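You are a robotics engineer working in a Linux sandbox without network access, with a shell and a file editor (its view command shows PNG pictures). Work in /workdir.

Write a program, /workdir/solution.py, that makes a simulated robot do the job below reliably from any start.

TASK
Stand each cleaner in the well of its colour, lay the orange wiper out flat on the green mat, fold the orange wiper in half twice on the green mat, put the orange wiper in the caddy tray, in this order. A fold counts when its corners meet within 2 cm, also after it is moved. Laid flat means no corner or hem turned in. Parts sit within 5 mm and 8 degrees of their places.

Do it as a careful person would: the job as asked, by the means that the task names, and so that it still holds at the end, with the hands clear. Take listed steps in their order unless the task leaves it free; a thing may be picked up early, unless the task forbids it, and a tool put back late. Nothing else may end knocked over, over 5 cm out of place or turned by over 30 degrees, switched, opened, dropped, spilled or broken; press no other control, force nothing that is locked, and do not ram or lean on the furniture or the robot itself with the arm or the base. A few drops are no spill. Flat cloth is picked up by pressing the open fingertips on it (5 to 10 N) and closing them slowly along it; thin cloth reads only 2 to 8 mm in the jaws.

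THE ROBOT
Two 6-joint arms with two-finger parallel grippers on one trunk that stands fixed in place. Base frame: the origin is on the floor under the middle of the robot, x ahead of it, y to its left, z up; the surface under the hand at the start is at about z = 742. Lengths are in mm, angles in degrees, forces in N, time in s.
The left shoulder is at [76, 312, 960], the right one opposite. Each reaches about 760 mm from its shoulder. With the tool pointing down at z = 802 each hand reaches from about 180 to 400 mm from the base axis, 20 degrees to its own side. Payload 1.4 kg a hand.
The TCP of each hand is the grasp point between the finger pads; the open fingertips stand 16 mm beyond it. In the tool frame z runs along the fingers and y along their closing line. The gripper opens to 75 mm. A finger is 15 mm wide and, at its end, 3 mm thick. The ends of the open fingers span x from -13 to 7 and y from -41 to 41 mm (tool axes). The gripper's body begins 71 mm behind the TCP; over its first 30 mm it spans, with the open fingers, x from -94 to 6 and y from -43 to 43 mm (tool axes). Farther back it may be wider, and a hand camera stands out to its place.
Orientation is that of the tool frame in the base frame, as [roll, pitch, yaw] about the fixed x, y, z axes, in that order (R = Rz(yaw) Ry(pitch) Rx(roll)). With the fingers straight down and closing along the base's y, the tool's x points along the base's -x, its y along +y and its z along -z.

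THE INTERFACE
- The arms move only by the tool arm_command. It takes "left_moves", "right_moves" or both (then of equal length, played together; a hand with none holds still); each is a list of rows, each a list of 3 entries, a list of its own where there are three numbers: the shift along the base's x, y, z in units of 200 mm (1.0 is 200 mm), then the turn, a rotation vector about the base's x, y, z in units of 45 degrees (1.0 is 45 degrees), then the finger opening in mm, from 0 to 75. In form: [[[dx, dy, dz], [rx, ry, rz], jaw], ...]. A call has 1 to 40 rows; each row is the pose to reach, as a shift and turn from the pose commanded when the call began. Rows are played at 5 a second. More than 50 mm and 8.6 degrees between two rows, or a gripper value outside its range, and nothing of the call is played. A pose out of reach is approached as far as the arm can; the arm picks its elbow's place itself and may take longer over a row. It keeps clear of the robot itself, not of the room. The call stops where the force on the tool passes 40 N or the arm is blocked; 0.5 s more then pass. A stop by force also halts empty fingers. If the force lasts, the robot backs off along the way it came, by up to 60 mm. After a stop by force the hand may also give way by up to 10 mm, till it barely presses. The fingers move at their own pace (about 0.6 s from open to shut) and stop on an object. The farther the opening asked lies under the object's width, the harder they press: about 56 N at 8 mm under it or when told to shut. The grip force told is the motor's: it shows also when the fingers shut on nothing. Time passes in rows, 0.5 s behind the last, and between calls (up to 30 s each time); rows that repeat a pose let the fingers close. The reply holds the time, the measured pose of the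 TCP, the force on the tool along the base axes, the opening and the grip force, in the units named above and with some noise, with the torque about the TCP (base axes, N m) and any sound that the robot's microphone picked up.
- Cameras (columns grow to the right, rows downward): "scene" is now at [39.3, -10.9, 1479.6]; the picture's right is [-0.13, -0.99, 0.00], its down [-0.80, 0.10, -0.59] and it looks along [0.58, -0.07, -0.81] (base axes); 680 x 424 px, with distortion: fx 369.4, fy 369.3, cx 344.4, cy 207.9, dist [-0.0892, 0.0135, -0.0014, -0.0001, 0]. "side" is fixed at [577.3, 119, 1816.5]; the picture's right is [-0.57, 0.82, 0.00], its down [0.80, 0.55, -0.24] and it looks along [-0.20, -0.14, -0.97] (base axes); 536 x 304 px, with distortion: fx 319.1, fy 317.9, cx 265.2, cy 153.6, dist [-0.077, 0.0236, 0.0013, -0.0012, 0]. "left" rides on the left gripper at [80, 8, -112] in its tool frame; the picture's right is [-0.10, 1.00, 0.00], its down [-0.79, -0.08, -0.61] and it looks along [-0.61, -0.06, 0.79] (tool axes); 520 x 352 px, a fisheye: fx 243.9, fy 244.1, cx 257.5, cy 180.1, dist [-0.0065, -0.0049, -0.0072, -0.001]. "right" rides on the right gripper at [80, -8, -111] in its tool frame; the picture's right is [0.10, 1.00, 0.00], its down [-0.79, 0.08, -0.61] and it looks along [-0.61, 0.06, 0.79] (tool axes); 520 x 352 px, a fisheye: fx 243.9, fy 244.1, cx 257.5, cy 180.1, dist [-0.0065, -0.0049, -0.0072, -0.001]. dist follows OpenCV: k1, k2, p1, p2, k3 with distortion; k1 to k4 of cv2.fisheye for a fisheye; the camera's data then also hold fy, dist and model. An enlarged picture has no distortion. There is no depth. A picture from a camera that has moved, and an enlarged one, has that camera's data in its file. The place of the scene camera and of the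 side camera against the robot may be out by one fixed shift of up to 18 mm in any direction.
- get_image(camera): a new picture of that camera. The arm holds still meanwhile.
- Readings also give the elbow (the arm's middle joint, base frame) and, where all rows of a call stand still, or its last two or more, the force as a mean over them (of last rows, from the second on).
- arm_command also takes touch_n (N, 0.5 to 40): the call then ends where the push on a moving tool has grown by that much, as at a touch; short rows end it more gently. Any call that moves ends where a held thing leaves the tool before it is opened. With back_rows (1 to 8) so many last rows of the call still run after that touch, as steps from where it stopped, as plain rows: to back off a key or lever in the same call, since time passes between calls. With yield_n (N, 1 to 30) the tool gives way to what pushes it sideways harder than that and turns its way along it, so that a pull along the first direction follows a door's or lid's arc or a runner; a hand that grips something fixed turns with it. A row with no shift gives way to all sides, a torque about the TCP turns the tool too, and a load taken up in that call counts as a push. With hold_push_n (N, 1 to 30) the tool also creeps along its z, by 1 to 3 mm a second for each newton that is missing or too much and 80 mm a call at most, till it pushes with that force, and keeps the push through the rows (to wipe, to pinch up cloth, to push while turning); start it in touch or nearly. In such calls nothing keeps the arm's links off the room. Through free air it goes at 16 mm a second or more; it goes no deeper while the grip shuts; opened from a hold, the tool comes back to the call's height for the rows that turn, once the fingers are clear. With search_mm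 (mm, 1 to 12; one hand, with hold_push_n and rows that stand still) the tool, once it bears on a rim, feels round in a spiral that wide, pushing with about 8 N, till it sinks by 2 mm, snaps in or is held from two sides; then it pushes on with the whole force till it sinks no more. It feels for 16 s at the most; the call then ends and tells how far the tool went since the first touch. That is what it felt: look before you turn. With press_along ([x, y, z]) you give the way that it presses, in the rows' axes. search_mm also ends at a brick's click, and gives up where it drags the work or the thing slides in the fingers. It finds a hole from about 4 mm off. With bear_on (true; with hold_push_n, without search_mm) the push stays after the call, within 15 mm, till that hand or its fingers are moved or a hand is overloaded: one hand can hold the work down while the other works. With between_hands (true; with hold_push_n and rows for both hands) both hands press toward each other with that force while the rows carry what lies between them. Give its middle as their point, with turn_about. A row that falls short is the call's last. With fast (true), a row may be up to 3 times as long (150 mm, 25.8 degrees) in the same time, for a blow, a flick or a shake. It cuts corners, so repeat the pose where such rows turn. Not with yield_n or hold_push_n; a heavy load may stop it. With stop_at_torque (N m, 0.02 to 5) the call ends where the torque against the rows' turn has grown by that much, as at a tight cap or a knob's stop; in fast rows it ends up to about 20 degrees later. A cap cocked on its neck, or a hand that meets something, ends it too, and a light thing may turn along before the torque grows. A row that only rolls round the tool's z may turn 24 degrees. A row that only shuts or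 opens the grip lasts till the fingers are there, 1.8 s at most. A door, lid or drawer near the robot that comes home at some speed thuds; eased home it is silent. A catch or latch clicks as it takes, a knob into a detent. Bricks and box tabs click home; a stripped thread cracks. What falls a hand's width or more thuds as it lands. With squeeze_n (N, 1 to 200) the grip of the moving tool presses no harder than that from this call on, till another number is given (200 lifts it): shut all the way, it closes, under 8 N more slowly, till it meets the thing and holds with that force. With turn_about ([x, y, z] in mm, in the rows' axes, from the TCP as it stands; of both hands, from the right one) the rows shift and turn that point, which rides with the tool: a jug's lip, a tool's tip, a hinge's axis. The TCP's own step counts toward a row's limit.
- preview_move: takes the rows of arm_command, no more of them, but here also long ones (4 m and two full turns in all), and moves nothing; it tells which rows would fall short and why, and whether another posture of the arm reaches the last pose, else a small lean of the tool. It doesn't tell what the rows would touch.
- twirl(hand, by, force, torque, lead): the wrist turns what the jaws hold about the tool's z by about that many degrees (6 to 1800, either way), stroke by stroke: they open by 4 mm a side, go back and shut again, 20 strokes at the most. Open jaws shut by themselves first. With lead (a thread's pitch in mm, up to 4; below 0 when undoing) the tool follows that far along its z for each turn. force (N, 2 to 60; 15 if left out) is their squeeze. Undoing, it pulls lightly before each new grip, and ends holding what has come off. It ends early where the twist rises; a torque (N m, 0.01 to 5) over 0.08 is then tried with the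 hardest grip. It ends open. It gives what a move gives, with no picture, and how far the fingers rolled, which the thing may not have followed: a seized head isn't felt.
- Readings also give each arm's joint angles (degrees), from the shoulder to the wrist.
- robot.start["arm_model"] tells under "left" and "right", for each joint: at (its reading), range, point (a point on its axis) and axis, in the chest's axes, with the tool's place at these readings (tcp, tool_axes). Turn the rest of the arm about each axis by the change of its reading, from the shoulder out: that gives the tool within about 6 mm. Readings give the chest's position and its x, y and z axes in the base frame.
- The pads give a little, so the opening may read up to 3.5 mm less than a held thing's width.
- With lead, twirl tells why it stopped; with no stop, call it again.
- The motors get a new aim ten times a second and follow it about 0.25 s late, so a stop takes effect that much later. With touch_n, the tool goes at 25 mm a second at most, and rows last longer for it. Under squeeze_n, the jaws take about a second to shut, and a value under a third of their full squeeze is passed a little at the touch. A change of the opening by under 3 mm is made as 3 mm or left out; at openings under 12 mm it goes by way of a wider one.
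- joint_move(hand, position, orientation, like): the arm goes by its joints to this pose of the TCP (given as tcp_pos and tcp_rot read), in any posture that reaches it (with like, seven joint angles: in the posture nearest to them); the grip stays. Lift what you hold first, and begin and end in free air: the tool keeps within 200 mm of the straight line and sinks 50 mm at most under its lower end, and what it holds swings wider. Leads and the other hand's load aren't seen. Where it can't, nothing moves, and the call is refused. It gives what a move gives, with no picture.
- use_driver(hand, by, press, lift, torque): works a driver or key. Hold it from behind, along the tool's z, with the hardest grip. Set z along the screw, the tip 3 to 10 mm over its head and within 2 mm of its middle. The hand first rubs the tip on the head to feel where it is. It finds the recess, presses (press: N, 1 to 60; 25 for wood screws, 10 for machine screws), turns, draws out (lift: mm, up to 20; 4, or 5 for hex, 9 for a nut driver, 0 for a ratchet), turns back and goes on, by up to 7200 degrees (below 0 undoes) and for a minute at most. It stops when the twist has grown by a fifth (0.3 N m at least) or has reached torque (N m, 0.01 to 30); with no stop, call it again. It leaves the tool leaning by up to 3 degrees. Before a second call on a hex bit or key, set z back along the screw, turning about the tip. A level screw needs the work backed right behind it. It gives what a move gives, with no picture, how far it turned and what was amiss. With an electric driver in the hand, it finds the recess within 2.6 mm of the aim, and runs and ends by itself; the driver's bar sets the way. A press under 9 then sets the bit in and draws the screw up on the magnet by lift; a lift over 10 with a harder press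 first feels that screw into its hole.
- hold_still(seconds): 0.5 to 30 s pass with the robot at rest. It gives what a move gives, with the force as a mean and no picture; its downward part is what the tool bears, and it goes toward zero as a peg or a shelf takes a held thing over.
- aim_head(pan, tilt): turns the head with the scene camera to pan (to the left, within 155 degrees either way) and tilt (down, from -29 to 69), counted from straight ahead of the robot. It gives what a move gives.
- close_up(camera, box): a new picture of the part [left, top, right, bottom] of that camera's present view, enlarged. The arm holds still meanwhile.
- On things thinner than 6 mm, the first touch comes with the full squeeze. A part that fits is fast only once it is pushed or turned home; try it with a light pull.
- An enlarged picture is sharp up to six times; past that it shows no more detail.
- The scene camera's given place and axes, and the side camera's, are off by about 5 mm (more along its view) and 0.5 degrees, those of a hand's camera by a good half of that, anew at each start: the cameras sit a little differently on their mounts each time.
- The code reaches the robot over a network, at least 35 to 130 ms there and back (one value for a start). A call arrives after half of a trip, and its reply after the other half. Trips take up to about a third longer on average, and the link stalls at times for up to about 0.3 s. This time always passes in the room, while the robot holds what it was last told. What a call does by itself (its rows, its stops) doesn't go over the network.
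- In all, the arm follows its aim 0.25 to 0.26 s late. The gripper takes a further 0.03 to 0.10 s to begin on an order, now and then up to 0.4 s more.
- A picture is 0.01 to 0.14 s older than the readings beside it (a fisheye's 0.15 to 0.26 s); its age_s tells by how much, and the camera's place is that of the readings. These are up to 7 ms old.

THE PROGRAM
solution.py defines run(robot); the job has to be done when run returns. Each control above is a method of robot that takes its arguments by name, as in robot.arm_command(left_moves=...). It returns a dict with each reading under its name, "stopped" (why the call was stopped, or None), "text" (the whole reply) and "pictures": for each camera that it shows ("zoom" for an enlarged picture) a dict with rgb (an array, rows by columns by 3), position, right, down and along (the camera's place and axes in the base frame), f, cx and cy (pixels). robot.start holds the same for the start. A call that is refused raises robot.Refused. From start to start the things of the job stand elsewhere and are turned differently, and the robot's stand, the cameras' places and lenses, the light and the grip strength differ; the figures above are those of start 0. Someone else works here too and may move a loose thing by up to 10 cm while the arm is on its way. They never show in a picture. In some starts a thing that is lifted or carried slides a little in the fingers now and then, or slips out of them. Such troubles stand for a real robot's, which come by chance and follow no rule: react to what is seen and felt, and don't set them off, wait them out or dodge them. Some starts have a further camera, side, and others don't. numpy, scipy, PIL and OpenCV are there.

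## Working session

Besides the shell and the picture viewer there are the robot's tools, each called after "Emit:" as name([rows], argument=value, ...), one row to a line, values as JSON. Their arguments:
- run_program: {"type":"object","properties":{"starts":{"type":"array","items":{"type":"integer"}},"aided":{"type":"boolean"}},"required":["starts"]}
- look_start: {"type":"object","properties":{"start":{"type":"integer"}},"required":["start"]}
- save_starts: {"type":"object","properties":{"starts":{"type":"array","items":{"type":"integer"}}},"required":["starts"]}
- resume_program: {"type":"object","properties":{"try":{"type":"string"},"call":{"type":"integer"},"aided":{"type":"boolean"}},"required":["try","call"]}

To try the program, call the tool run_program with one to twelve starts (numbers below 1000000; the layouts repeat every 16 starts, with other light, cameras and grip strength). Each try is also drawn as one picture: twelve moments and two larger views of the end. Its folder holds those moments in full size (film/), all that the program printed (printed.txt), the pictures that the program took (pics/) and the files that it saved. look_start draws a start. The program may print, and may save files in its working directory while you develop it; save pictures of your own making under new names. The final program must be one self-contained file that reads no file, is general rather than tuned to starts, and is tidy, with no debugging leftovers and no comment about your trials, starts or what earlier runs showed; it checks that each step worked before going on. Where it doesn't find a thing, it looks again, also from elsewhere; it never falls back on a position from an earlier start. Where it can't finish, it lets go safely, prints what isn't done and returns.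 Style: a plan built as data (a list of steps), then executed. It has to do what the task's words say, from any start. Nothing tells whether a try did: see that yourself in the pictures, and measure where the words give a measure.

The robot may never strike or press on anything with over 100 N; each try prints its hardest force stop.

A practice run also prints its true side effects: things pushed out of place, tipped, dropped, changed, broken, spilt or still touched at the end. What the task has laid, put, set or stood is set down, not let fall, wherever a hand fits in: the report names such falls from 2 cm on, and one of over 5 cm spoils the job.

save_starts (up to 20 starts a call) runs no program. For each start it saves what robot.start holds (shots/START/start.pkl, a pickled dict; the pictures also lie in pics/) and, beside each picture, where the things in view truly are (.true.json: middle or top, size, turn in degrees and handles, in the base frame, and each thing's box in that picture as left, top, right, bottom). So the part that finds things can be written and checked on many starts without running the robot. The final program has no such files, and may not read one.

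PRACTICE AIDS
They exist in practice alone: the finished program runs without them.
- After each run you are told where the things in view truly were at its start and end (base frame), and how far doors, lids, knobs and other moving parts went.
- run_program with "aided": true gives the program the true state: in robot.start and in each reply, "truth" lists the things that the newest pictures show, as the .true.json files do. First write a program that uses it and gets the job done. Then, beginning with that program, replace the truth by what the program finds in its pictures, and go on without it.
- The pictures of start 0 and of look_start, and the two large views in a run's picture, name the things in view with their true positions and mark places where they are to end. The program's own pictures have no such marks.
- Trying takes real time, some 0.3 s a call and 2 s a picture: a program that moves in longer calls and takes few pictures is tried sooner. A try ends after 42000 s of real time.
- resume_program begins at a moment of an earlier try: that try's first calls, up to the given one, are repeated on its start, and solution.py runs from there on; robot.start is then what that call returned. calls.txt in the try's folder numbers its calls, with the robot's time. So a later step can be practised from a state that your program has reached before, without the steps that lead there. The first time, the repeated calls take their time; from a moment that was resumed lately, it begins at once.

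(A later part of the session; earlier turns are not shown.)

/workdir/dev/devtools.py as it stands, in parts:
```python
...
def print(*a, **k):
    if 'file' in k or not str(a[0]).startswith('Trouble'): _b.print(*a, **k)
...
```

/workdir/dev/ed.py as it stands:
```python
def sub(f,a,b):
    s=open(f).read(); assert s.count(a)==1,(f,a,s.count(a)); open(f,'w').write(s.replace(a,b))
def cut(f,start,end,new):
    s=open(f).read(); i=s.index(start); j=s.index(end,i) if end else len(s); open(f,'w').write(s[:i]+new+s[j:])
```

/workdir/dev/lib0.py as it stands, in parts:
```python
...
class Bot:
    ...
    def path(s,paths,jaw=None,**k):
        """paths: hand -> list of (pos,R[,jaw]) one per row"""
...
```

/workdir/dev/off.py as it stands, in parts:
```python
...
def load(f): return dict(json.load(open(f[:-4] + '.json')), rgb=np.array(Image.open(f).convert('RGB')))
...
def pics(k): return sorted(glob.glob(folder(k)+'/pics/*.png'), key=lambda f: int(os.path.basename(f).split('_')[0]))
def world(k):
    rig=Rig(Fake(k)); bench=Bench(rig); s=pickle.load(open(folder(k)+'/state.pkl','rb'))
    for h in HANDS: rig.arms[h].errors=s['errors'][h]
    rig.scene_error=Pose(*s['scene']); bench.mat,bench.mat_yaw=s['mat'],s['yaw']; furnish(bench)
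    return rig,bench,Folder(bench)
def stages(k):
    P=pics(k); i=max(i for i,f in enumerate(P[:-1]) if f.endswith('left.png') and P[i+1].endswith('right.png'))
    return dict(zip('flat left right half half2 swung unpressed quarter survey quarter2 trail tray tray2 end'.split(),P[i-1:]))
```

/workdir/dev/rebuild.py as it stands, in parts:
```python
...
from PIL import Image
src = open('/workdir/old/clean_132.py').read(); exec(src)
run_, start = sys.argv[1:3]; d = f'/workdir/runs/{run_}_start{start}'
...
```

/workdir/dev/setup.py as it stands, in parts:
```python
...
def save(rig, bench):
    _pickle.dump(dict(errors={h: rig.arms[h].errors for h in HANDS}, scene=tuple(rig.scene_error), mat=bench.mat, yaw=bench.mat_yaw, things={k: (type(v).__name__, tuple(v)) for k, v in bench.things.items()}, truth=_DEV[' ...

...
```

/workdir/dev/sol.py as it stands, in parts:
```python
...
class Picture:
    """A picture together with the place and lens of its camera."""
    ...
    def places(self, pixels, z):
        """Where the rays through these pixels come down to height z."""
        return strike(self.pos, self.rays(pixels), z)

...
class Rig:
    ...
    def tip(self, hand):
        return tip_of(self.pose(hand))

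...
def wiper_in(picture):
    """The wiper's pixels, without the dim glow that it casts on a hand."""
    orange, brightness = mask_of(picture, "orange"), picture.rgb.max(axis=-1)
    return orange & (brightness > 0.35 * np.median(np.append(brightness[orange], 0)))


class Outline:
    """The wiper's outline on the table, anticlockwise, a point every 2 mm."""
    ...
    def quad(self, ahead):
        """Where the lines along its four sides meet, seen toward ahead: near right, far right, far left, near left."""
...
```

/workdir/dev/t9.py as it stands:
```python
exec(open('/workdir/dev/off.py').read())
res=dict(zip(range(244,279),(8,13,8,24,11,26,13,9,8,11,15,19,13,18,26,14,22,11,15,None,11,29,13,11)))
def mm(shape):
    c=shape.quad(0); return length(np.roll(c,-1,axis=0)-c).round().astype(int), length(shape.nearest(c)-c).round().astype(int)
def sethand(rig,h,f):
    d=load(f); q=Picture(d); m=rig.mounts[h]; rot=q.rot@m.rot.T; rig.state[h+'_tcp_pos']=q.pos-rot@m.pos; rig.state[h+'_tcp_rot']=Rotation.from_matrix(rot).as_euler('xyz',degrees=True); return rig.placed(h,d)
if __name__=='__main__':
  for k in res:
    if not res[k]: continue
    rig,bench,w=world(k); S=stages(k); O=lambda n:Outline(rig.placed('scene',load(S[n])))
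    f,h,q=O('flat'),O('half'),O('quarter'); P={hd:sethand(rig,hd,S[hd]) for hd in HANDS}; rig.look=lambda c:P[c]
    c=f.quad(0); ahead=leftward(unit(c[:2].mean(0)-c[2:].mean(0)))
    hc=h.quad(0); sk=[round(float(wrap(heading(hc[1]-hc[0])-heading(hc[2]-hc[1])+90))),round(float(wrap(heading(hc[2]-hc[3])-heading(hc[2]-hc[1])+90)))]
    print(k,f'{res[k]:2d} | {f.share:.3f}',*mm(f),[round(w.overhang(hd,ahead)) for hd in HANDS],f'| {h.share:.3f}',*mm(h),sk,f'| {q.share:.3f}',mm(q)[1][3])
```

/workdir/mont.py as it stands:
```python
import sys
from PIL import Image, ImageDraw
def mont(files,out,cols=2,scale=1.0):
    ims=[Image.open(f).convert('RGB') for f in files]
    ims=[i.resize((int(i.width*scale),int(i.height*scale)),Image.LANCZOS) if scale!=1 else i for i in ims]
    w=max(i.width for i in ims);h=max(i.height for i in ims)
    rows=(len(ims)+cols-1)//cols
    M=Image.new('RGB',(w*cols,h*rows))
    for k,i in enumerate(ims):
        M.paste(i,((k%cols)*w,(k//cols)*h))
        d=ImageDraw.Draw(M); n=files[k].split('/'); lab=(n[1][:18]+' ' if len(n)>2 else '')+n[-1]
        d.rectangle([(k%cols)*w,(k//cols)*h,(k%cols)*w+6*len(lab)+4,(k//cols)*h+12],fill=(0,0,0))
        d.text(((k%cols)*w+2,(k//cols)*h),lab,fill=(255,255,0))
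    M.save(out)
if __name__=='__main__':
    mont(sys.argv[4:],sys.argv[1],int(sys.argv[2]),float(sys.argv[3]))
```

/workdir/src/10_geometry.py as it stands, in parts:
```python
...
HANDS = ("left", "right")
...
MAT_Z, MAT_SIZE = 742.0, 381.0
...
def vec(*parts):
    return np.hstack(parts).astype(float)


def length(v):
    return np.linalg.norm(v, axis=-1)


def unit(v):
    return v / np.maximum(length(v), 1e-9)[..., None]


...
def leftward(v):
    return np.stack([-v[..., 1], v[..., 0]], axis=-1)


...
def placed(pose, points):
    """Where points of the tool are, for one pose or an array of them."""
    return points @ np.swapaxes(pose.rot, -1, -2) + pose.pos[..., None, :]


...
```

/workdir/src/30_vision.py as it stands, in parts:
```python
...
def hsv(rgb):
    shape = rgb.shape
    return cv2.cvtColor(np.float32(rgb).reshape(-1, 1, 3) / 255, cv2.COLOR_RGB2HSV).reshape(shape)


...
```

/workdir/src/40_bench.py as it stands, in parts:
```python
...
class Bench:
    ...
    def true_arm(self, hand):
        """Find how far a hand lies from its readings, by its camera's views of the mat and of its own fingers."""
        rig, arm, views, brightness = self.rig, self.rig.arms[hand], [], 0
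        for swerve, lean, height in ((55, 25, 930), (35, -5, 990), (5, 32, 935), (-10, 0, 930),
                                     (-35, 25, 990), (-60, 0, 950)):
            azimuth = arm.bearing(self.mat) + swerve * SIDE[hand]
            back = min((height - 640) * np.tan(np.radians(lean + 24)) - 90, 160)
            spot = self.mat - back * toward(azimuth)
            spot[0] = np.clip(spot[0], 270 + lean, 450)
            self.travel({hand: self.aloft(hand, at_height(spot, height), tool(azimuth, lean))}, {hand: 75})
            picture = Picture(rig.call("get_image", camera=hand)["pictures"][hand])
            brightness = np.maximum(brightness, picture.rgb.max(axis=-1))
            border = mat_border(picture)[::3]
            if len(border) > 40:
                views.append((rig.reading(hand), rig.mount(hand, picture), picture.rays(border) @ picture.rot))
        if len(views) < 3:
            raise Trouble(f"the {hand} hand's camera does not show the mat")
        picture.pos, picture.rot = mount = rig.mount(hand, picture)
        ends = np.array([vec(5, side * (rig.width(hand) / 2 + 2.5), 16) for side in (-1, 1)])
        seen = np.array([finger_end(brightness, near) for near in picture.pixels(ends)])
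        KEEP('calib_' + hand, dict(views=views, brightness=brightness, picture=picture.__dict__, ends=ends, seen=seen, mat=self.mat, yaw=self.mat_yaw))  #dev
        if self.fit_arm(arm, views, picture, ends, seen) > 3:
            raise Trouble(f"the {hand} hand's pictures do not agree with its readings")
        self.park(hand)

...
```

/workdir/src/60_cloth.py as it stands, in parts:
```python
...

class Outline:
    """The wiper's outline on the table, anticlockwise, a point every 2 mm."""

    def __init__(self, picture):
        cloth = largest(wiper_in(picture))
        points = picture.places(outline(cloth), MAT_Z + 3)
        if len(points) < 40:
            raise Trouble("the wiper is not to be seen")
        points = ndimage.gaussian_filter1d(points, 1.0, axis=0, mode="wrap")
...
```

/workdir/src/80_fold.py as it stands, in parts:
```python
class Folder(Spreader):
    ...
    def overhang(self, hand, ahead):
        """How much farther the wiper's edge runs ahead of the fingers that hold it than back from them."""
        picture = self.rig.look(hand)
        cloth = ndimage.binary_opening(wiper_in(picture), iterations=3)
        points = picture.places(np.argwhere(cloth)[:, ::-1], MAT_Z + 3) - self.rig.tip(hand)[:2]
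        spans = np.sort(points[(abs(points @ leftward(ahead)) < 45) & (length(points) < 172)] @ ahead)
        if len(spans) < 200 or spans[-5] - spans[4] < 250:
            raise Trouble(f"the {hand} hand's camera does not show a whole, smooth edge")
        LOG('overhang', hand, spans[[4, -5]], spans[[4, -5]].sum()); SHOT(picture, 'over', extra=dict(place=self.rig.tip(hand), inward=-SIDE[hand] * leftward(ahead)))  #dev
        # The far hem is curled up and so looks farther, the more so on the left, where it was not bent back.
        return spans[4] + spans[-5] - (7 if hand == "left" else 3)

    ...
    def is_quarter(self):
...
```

```bash
cd /workdir; cat > dev/t12.py <<'P'
__name__='x'; exec(open('/workdir/dev/t9.py').read())
k=273; rig,bench,w=world(k); P=pics(k); F=[f for i,f in enumerate(P) if ('left' in f[-9:] or 'right' in f[-10:]) and int(os.path.basename(f).split('_')[0])>230]; out=[]
for f in F[:-1]:
    h='left' if 'left' in f[-9:] else 'right'; p=sethand(rig,h,f); cloth=ndimage.binary_opening(wiper_in(p),iterations=3); ahead=vec(1,0)
    pts=p.places(np.argwhere(cloth)[:,::-1],MAT_Z+3)-rig.tip(h)[:2]; s=np.sort(pts[(abs(pts[:,1])<45)&(length(pts)<172)][:,0]); print(os.path.basename(f),s[[4,-5]])
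    im=p.rgb.copy(); im[cloth^ndimage.binary_erosion(cloth)]=(0,255,255); n=f'/tmp/o{os.path.basename(f)}'; Image.fromarray(im).save(n); out+=([P[P.index(f)-1]] if h=='left' else [])+[n]
os.system('python mont.py v/m.png 5 0.7 '+' '.join(out))
for k in range(268,279):
    rig,bench,w=world(k); s=Outline(rig.placed('scene',load(stages(k)['quarter']))); w.outline=lambda:s; w.open_corner=s.quad(0)[3]; print(k,w.is_quarter(),end='; ')
P
python dev/t12.py
```

```text
530_left.png [-128.4  137.3]
531_right.png [-125.9  117.5]
638_left.png [-100.5   71. ]
681_left.png [-131.4  128. ]
682_right.png [-121.6  120.6]
728_left.png [-104.8   85. ]
822_left.png [-131.  132.]
823_right.png [-120.9  133.2]
268 True; 269 True; 270 True; 271 False; 272 True; 273 True; 274 True; 275 True; 276 True; 277 True; 278 True; 
```

View /workdir/v/m.png

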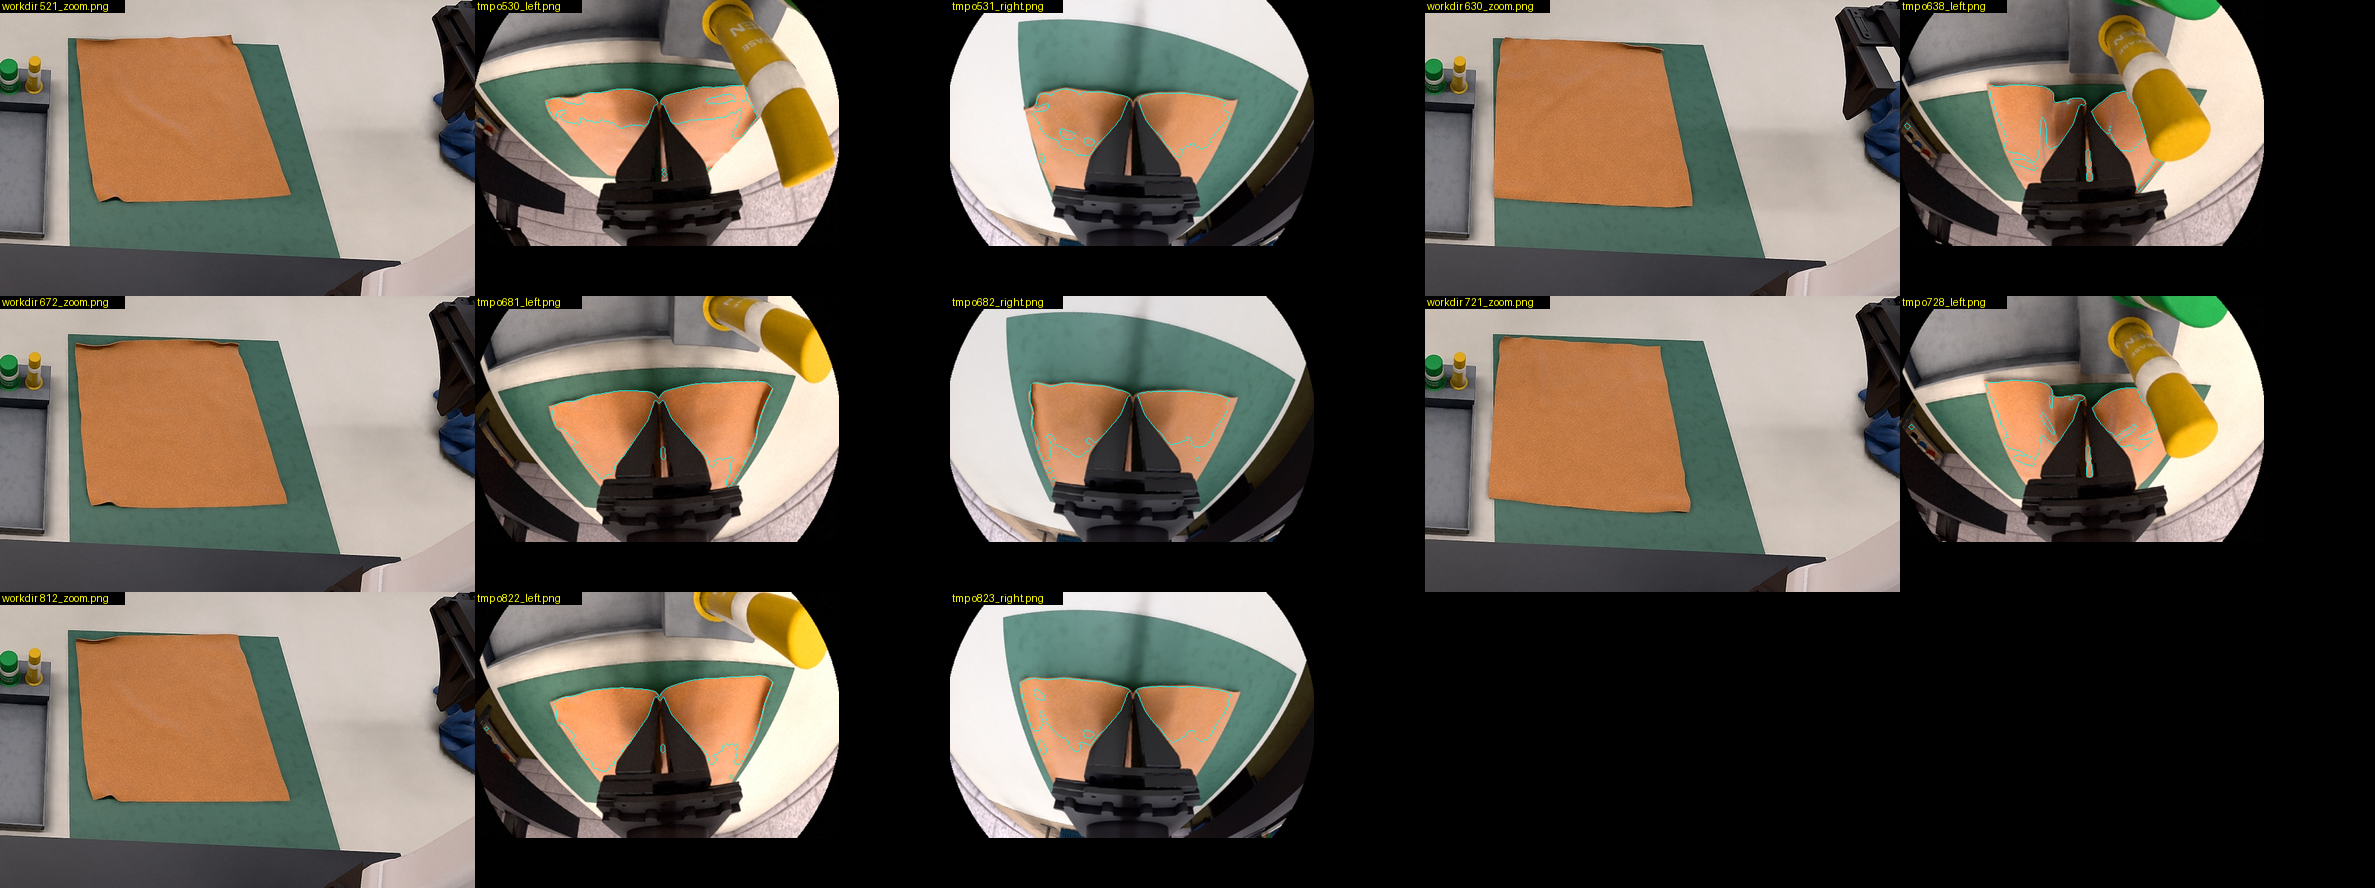

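```bash
cd /workdir; sed -n '1,24p' src/30_vision.py; cat > dev/t13.py <<'P'
__name__='x'; exec(open('/workdir/dev/t9.py').read())
for k in range(244,279):
    if k==263: continue
    rig,bench,w=world(k); S=stages(k); row=[]
    c=Outline(rig.placed('scene',load(S['flat']))).quad(0); ahead=leftward(unit(c[:2].mean(0)-c[2:].mean(0)))
    for h in HANDS:
        p=sethand(rig,h,S[h]); hsv=cv2.cvtColor(cv2.GaussianBlur(p.rgb,(0,0),.7),cv2.COLOR_RGB2HSV); m=wiper_in(p); sat=np.median(hsv[...,1][m]); row.append(f'| sat {sat:.0f}')
        br=p.rgb.max(-1); lo,hi=np.percentile(hsv[...,0][m],[0,100])
        for mk in (m,m|((hsv[...,0]>=5)&(hsv[...,0]<=17)&(hsv[...,1]>0.62*sat)&(br>np.median(br[m])))):
            cloth=ndimage.binary_opening(mk,iterations=3); pts=p.places(np.argwhere(cloth)[:,::-1],MAT_Z+3)-rig.tip(h)[:2]; s=np.sort(pts[(abs(pts@leftward(ahead))<45)&(length(pts)<172)]@ahead); row.append(f'{s[-5]-s[4]:.0f}/{s[-5]+s[4]:3.0f}')
    p=Picture(load(S['flat'])); hsv=cv2.cvtColor(p.rgb,cv2.COLOR_RGB2HSV)
    print(k,*row,'| scene',np.percentile(hsv[...,1][ndimage.binary_erosion(ndimage.binary_fill_holes(wiper_in(p)),iterations=3)],[1,50]))
P
python dev/t13.py
```

```text
# ------------------------------------------------------------------- seeing

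# Hue from, hue to, least saturation and least brightness.
COLOURS = {"mat": (80, 185, 0.12, 0.14), "orange": (15, 36, 0.5, 0.14), "red": (-15, 15, 0.6, 0.14),
           "blue": (195, 235, 0.45, 0.14), "green": (105, 160, 0.48, 0.14), "yellow": (35.5, 58, 0.52, 0.26)}


def hsv(rgb):
    shape = rgb.shape
    return cv2.cvtColor(np.float32(rgb).reshape(-1, 1, 3) / 255, cv2.COLOR_RGB2HSV).reshape(shape)


def coloured(rgb, colour):
    low, high, saturation, brightness = COLOURS[colour]
    hue, sat, value = np.moveaxis(hsv(rgb), -1, 0)
    return (abs(wrap(hue - (low + high) / 2)) < (high - low) / 2) & (sat > saturation) & (value > brightness)


def mask_of(picture, colour):
    smooth = cv2.GaussianBlur(np.float32(picture.rgb), (0, 0), 0.8)
    return ndimage.binary_opening(coloured(smooth, colour))
Traceback (most recent call last):
  File "/workdir/dev/t13.py", line 7, in <module>
    p=sethand(rig,h,S[h]); hsv=cv2.cvtColor(cv2.GaussianBlur(p.rgb,(0,0),.7),cv2.COLOR_RGB2HSV); m=wiper_in(p); sat=np.median(hsv[...,1][m]); row.append(f'| sat {sat:.0f}')
                                                                                                   ~~~~~~~~^^^
  File "<string>", line 1331, in wiper_in
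  File "<string>", line 525, in mask_of
  File "<string>", line 519, in coloured
TypeError: 'numpy.ndarray' object is not callable
```

```bash
cd /workdir; cat > dev/t13.py <<'P'
__name__='x'; exec(open('/workdir/dev/t9.py').read())
for k in range(244,279):
    if k==263: continue
    rig,bench,w=world(k); S=stages(k); row=[]
    c=Outline(rig.placed('scene',load(S['flat']))).quad(0); ahead=leftward(unit(c[:2].mean(0)-c[2:].mean(0)))
    for h in HANDS:
        p=sethand(rig,h,S[h]); H=hsv(cv2.GaussianBlur(np.float32(p.rgb),(0,0),.8)); m=wiper_in(p); sat=np.median(H[...,1][m]); row.append(f'| sat {sat:.2f}')
        for mk in (m,m|((abs(H[...,0]-24)<9)&(H[...,1]>0.68*sat)&(H[...,2]>np.median(H[...,2][m])))):
            cloth=ndimage.binary_opening(mk,iterations=3); pts=p.places(np.argwhere(cloth)[:,::-1],MAT_Z+3)-rig.tip(h)[:2]; s=np.sort(pts[(abs(pts@leftward(ahead))<45)&(length(pts)<172)]@ahead); row.append(f'{s[-5]-s[4]:.0f}/{s[-5]+s[4]:3.0f}')
    p=Picture(load(S['flat'])); H=hsv(cv2.GaussianBlur(np.float32(p.rgb),(0,0),.8))
    print(k,*row,'| scene',(100*np.percentile(H[...,1][ndimage.binary_erosion(ndimage.binary_fill_holes(wiper_in(p)),iterations=3)],[.2,50])).round())
P
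python dev/t13.py
```

```text
244 | sat 0.74 262/ -0 262/ -0 | sat 0.73 270/  3 270/  3 | scene [66. 76.]
245 | sat 0.68 277/  4 277/  4 | sat 0.70 271/ -0 271/ -0 | scene [69. 74.]
246 | sat 0.71 264/ -7 264/ -7 | sat 0.66 265/  1 265/  1 | scene [64. 71.]
247 | sat 0.70 264/ 17 265/ 16 | sat 0.63 262/ -6 267/ -1 | scene [63. 71.]
248 | sat 0.70 277/  5 277/  5 | sat 0.65 273/ -5 274/ -5 | scene [61. 69.]
249 | sat 0.68 270/  5 270/  4 | sat 0.68 273/  3 273/  3 | scene [65. 73.]
250 | sat 0.68 269/ -1 269/ -1 | sat 0.64 277/ -4 277/ -4 | scene [66. 72.]
251 | sat 0.74 265/  3 265/  3 | sat 0.73 262/  2 262/  2 | scene [51. 76.]
252 | sat 0.71 269/ -4 269/ -4 | sat 0.71 271/  5 271/  5 | scene [65. 71.]
253 | sat 0.69 270/  5 270/  5 | sat 0.66 263/  2 263/  2 | scene [67. 73.]
254 | sat 0.77 274/  4 274/  4 | sat 0.76 267/  1 267/  1 | scene [74. 81.]
255 | sat 0.72 271/  1 271/  1 | sat 0.73 272/ -2 272/ -2 | scene [65. 76.]
256 | sat 0.68 266/  6 266/  6 | sat 0.65 264/  3 264/  3 | scene [51. 65.]
257 | sat 0.78 278/  3 278/  3 | sat 0.76 268/  5 268/  5 | scene [67. 83.]
258 | sat 0.58 275/  9 276/  8 | sat 0.59 263/ -0 263/ -0 | scene [60. 69.]
259 | sat 0.67 272/ -3 272/ -3 | sat 0.63 259/  5 259/  5 | scene [63. 70.]
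260 | sat 0.68 270/  3 271/  3 | sat 0.66 265/  8 265/  8 | scene [62. 67.]
261 | sat 0.63 271/  2 271/  2 | sat 0.59 266/ -3 266/ -2 | scene [60. 66.]
262 | sat 0.76 274/ -5 274/ -5 | sat 0.68 256/ -7 257/ -6 | scene [57. 74.]
264 | sat 0.74 262/  3 262/  3 | sat 0.70 264/  3 264/  3 | scene [69. 74.]
265 | sat 0.71 280/ 16 280/ 16 | sat 0.70 245/  9 245/  9 | scene [65. 75.]
266 | sat 0.71 255/ -6 255/ -7 | sat 0.66 264/  1 264/  1 | scene [63. 73.]
267 | sat 0.75 267/  6 267/  6 | sat 0.74 271/ -3 271/ -3 | scene [49. 76.]
268 | sat 0.67 267/  8 267/  8 | sat 0.62 272/ -6 272/ -6 | scene [64. 72.]
269 | sat 0.65 273/  3 273/  2 | sat 0.63 265/ -2 265/ -2 | scene [59. 67.]
270 | sat 0.67 282/  4 282/  4 | sat 0.68 264/  1 264/  1 | scene [60. 71.]
271 | sat 0.62 278/  4 278/  4 | sat 0.57 266/  1 267/  1 | scene [57. 64.]
272 | sat 0.68 276/  5 276/  5 | sat 0.69 261/  5 261/  5 | scene [59. 74.]
273 | sat 0.60 262/ -3 262/ -3 | sat 0.55 255/ 14 265/  6 | scene [57. 64.]
274 | sat 0.63 255/ 10 256/  9 | sat 0.59 260/  0 260/  1 | scene [64. 70.]
275 | sat 0.76 265/  3 265/  3 | sat 0.72 265/ -5 265/ -5 | scene [67. 78.]
276 | sat 0.74 266/ -2 266/ -2 | sat 0.66 273/ -2 273/ -2 | scene [64. 75.]
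277 | sat 0.65 276/ 11 277/ 10 | sat 0.67 270/ -0 270/ -0 | scene [63. 71.]
278 | sat 0.73 268/  4 268/  4 | sat 0.69 268/  0 268/  0 | scene [71. 75.]
```

```bash
cd /workdir; cat > dev/e1.py <<'P'
from ed import *
sub('src/60_cloth.py','''class Outline:''','''def with_highlights(picture, cloth):
    """These pixels of the wiper, and those where strong light washes its colour out."""
    colours = hsv(cv2.GaussianBlur(np.float32(picture.rgb), (0, 0), 0.8))
    usual = np.median(np.vstack([colours[cloth], np.ones(3)]), axis=0)
    return cloth | (abs(colours[..., 0] - 24) < 9) & (colours[..., 1] > 0.68 * usual[1]) & (colours[..., 2] > usual[2])


class Outline:''')
sub('src/80_fold.py','ndimage.binary_opening(wiper_in(picture), iterations=3)','ndimage.binary_opening(with_highlights(picture, wiper_in(picture)), iterations=3)')
P
PYTHONPATH=dev python dev/e1.py; ./clean.sh; cp solution.py old/clean_146.py; sed -i 's#old/clean_132.py#old/clean_146.py#' dev/rebuild.py; python dev/rebuild.py 141 279; python dev/rebuild.py 141 273; python - <<'P'
__name__='x'; exec(open('/workdir/dev/t9.py').read())
k=273; rig,bench,w=world(k); P=pics(k)
for f in P:
    if os.path.basename(f)[:3] in ('530','531','681','682','822','823','638'):
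        h='left' if 'left' in f[-9:] else 'right'; p=sethand(rig,h,f); rig.look=lambda c:p
        try: print(f[-13:],round(w.overhang(h,vec(1,0))))
        except Trouble as e: print(e)
p.rgb=p.rgb*0
try: w.overhang(h,vec(1,0))
except Trouble as e: print(e)
P
```

```text
undefined set()
unused set()
unread attrs set()
unused in true_arm {'mount'}
2043 lines; longest 136
['print(f"Trouble: {trouble}.")', 'print(f"Not done: {step.name}.")']
[ 419.41855245 -140.34663541] [410.0, -145.0, 742.0] [-0.4 -0.2  0.3  9.6  2.3  2.  47.7  0.2 -8.3  0.1 -0.4 -0.3 -0.1  0.
 -2.2  4.7  1.7]
[ 355.87462481 -247.03762849] [360.0, -245.0, 742.0] [-0.3 -0.6  0.3  0.7  0.4 -5.2  0.2 -4.6  0.1  0.1 -0.7  0.  -0.1  0.2
 -0.6 -0.1 -5.2]
/530_left.png 2
531_right.png -11
the left hand's camera does not show a whole, smooth edge
/681_left.png -10
682_right.png -14
/822_left.png -6
823_right.png -1
the right hand's camera does not show a whole, smooth edge
```

```bash
cd /workdir; sed -i 's/picture.pos, picture.rot = mount = rig.mount(hand, picture)/picture.pos, picture.rot = rig.mount(hand, picture)/' src/40_bench.py; ./clean.sh; cp solution.py old/clean_146.py; python dev/rebuild.py 141 278
```

```text
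undefined set()
unused set()
unread attrs set()
2043 lines; longest 136
['print(f"Trouble: {trouble}.")', 'print(f"Not done: {step.name}.")']
[ 362.23222353 -140.68644907] [360.0, -145.0, 742.0] [ 0.1 -0.5  0.2  1.4 -1.5  1.1  9.8  8.2 -1.2  0.1 -0.6 -0.2 -0.1 -0.2
  0.5  1.7 -1.7]
```

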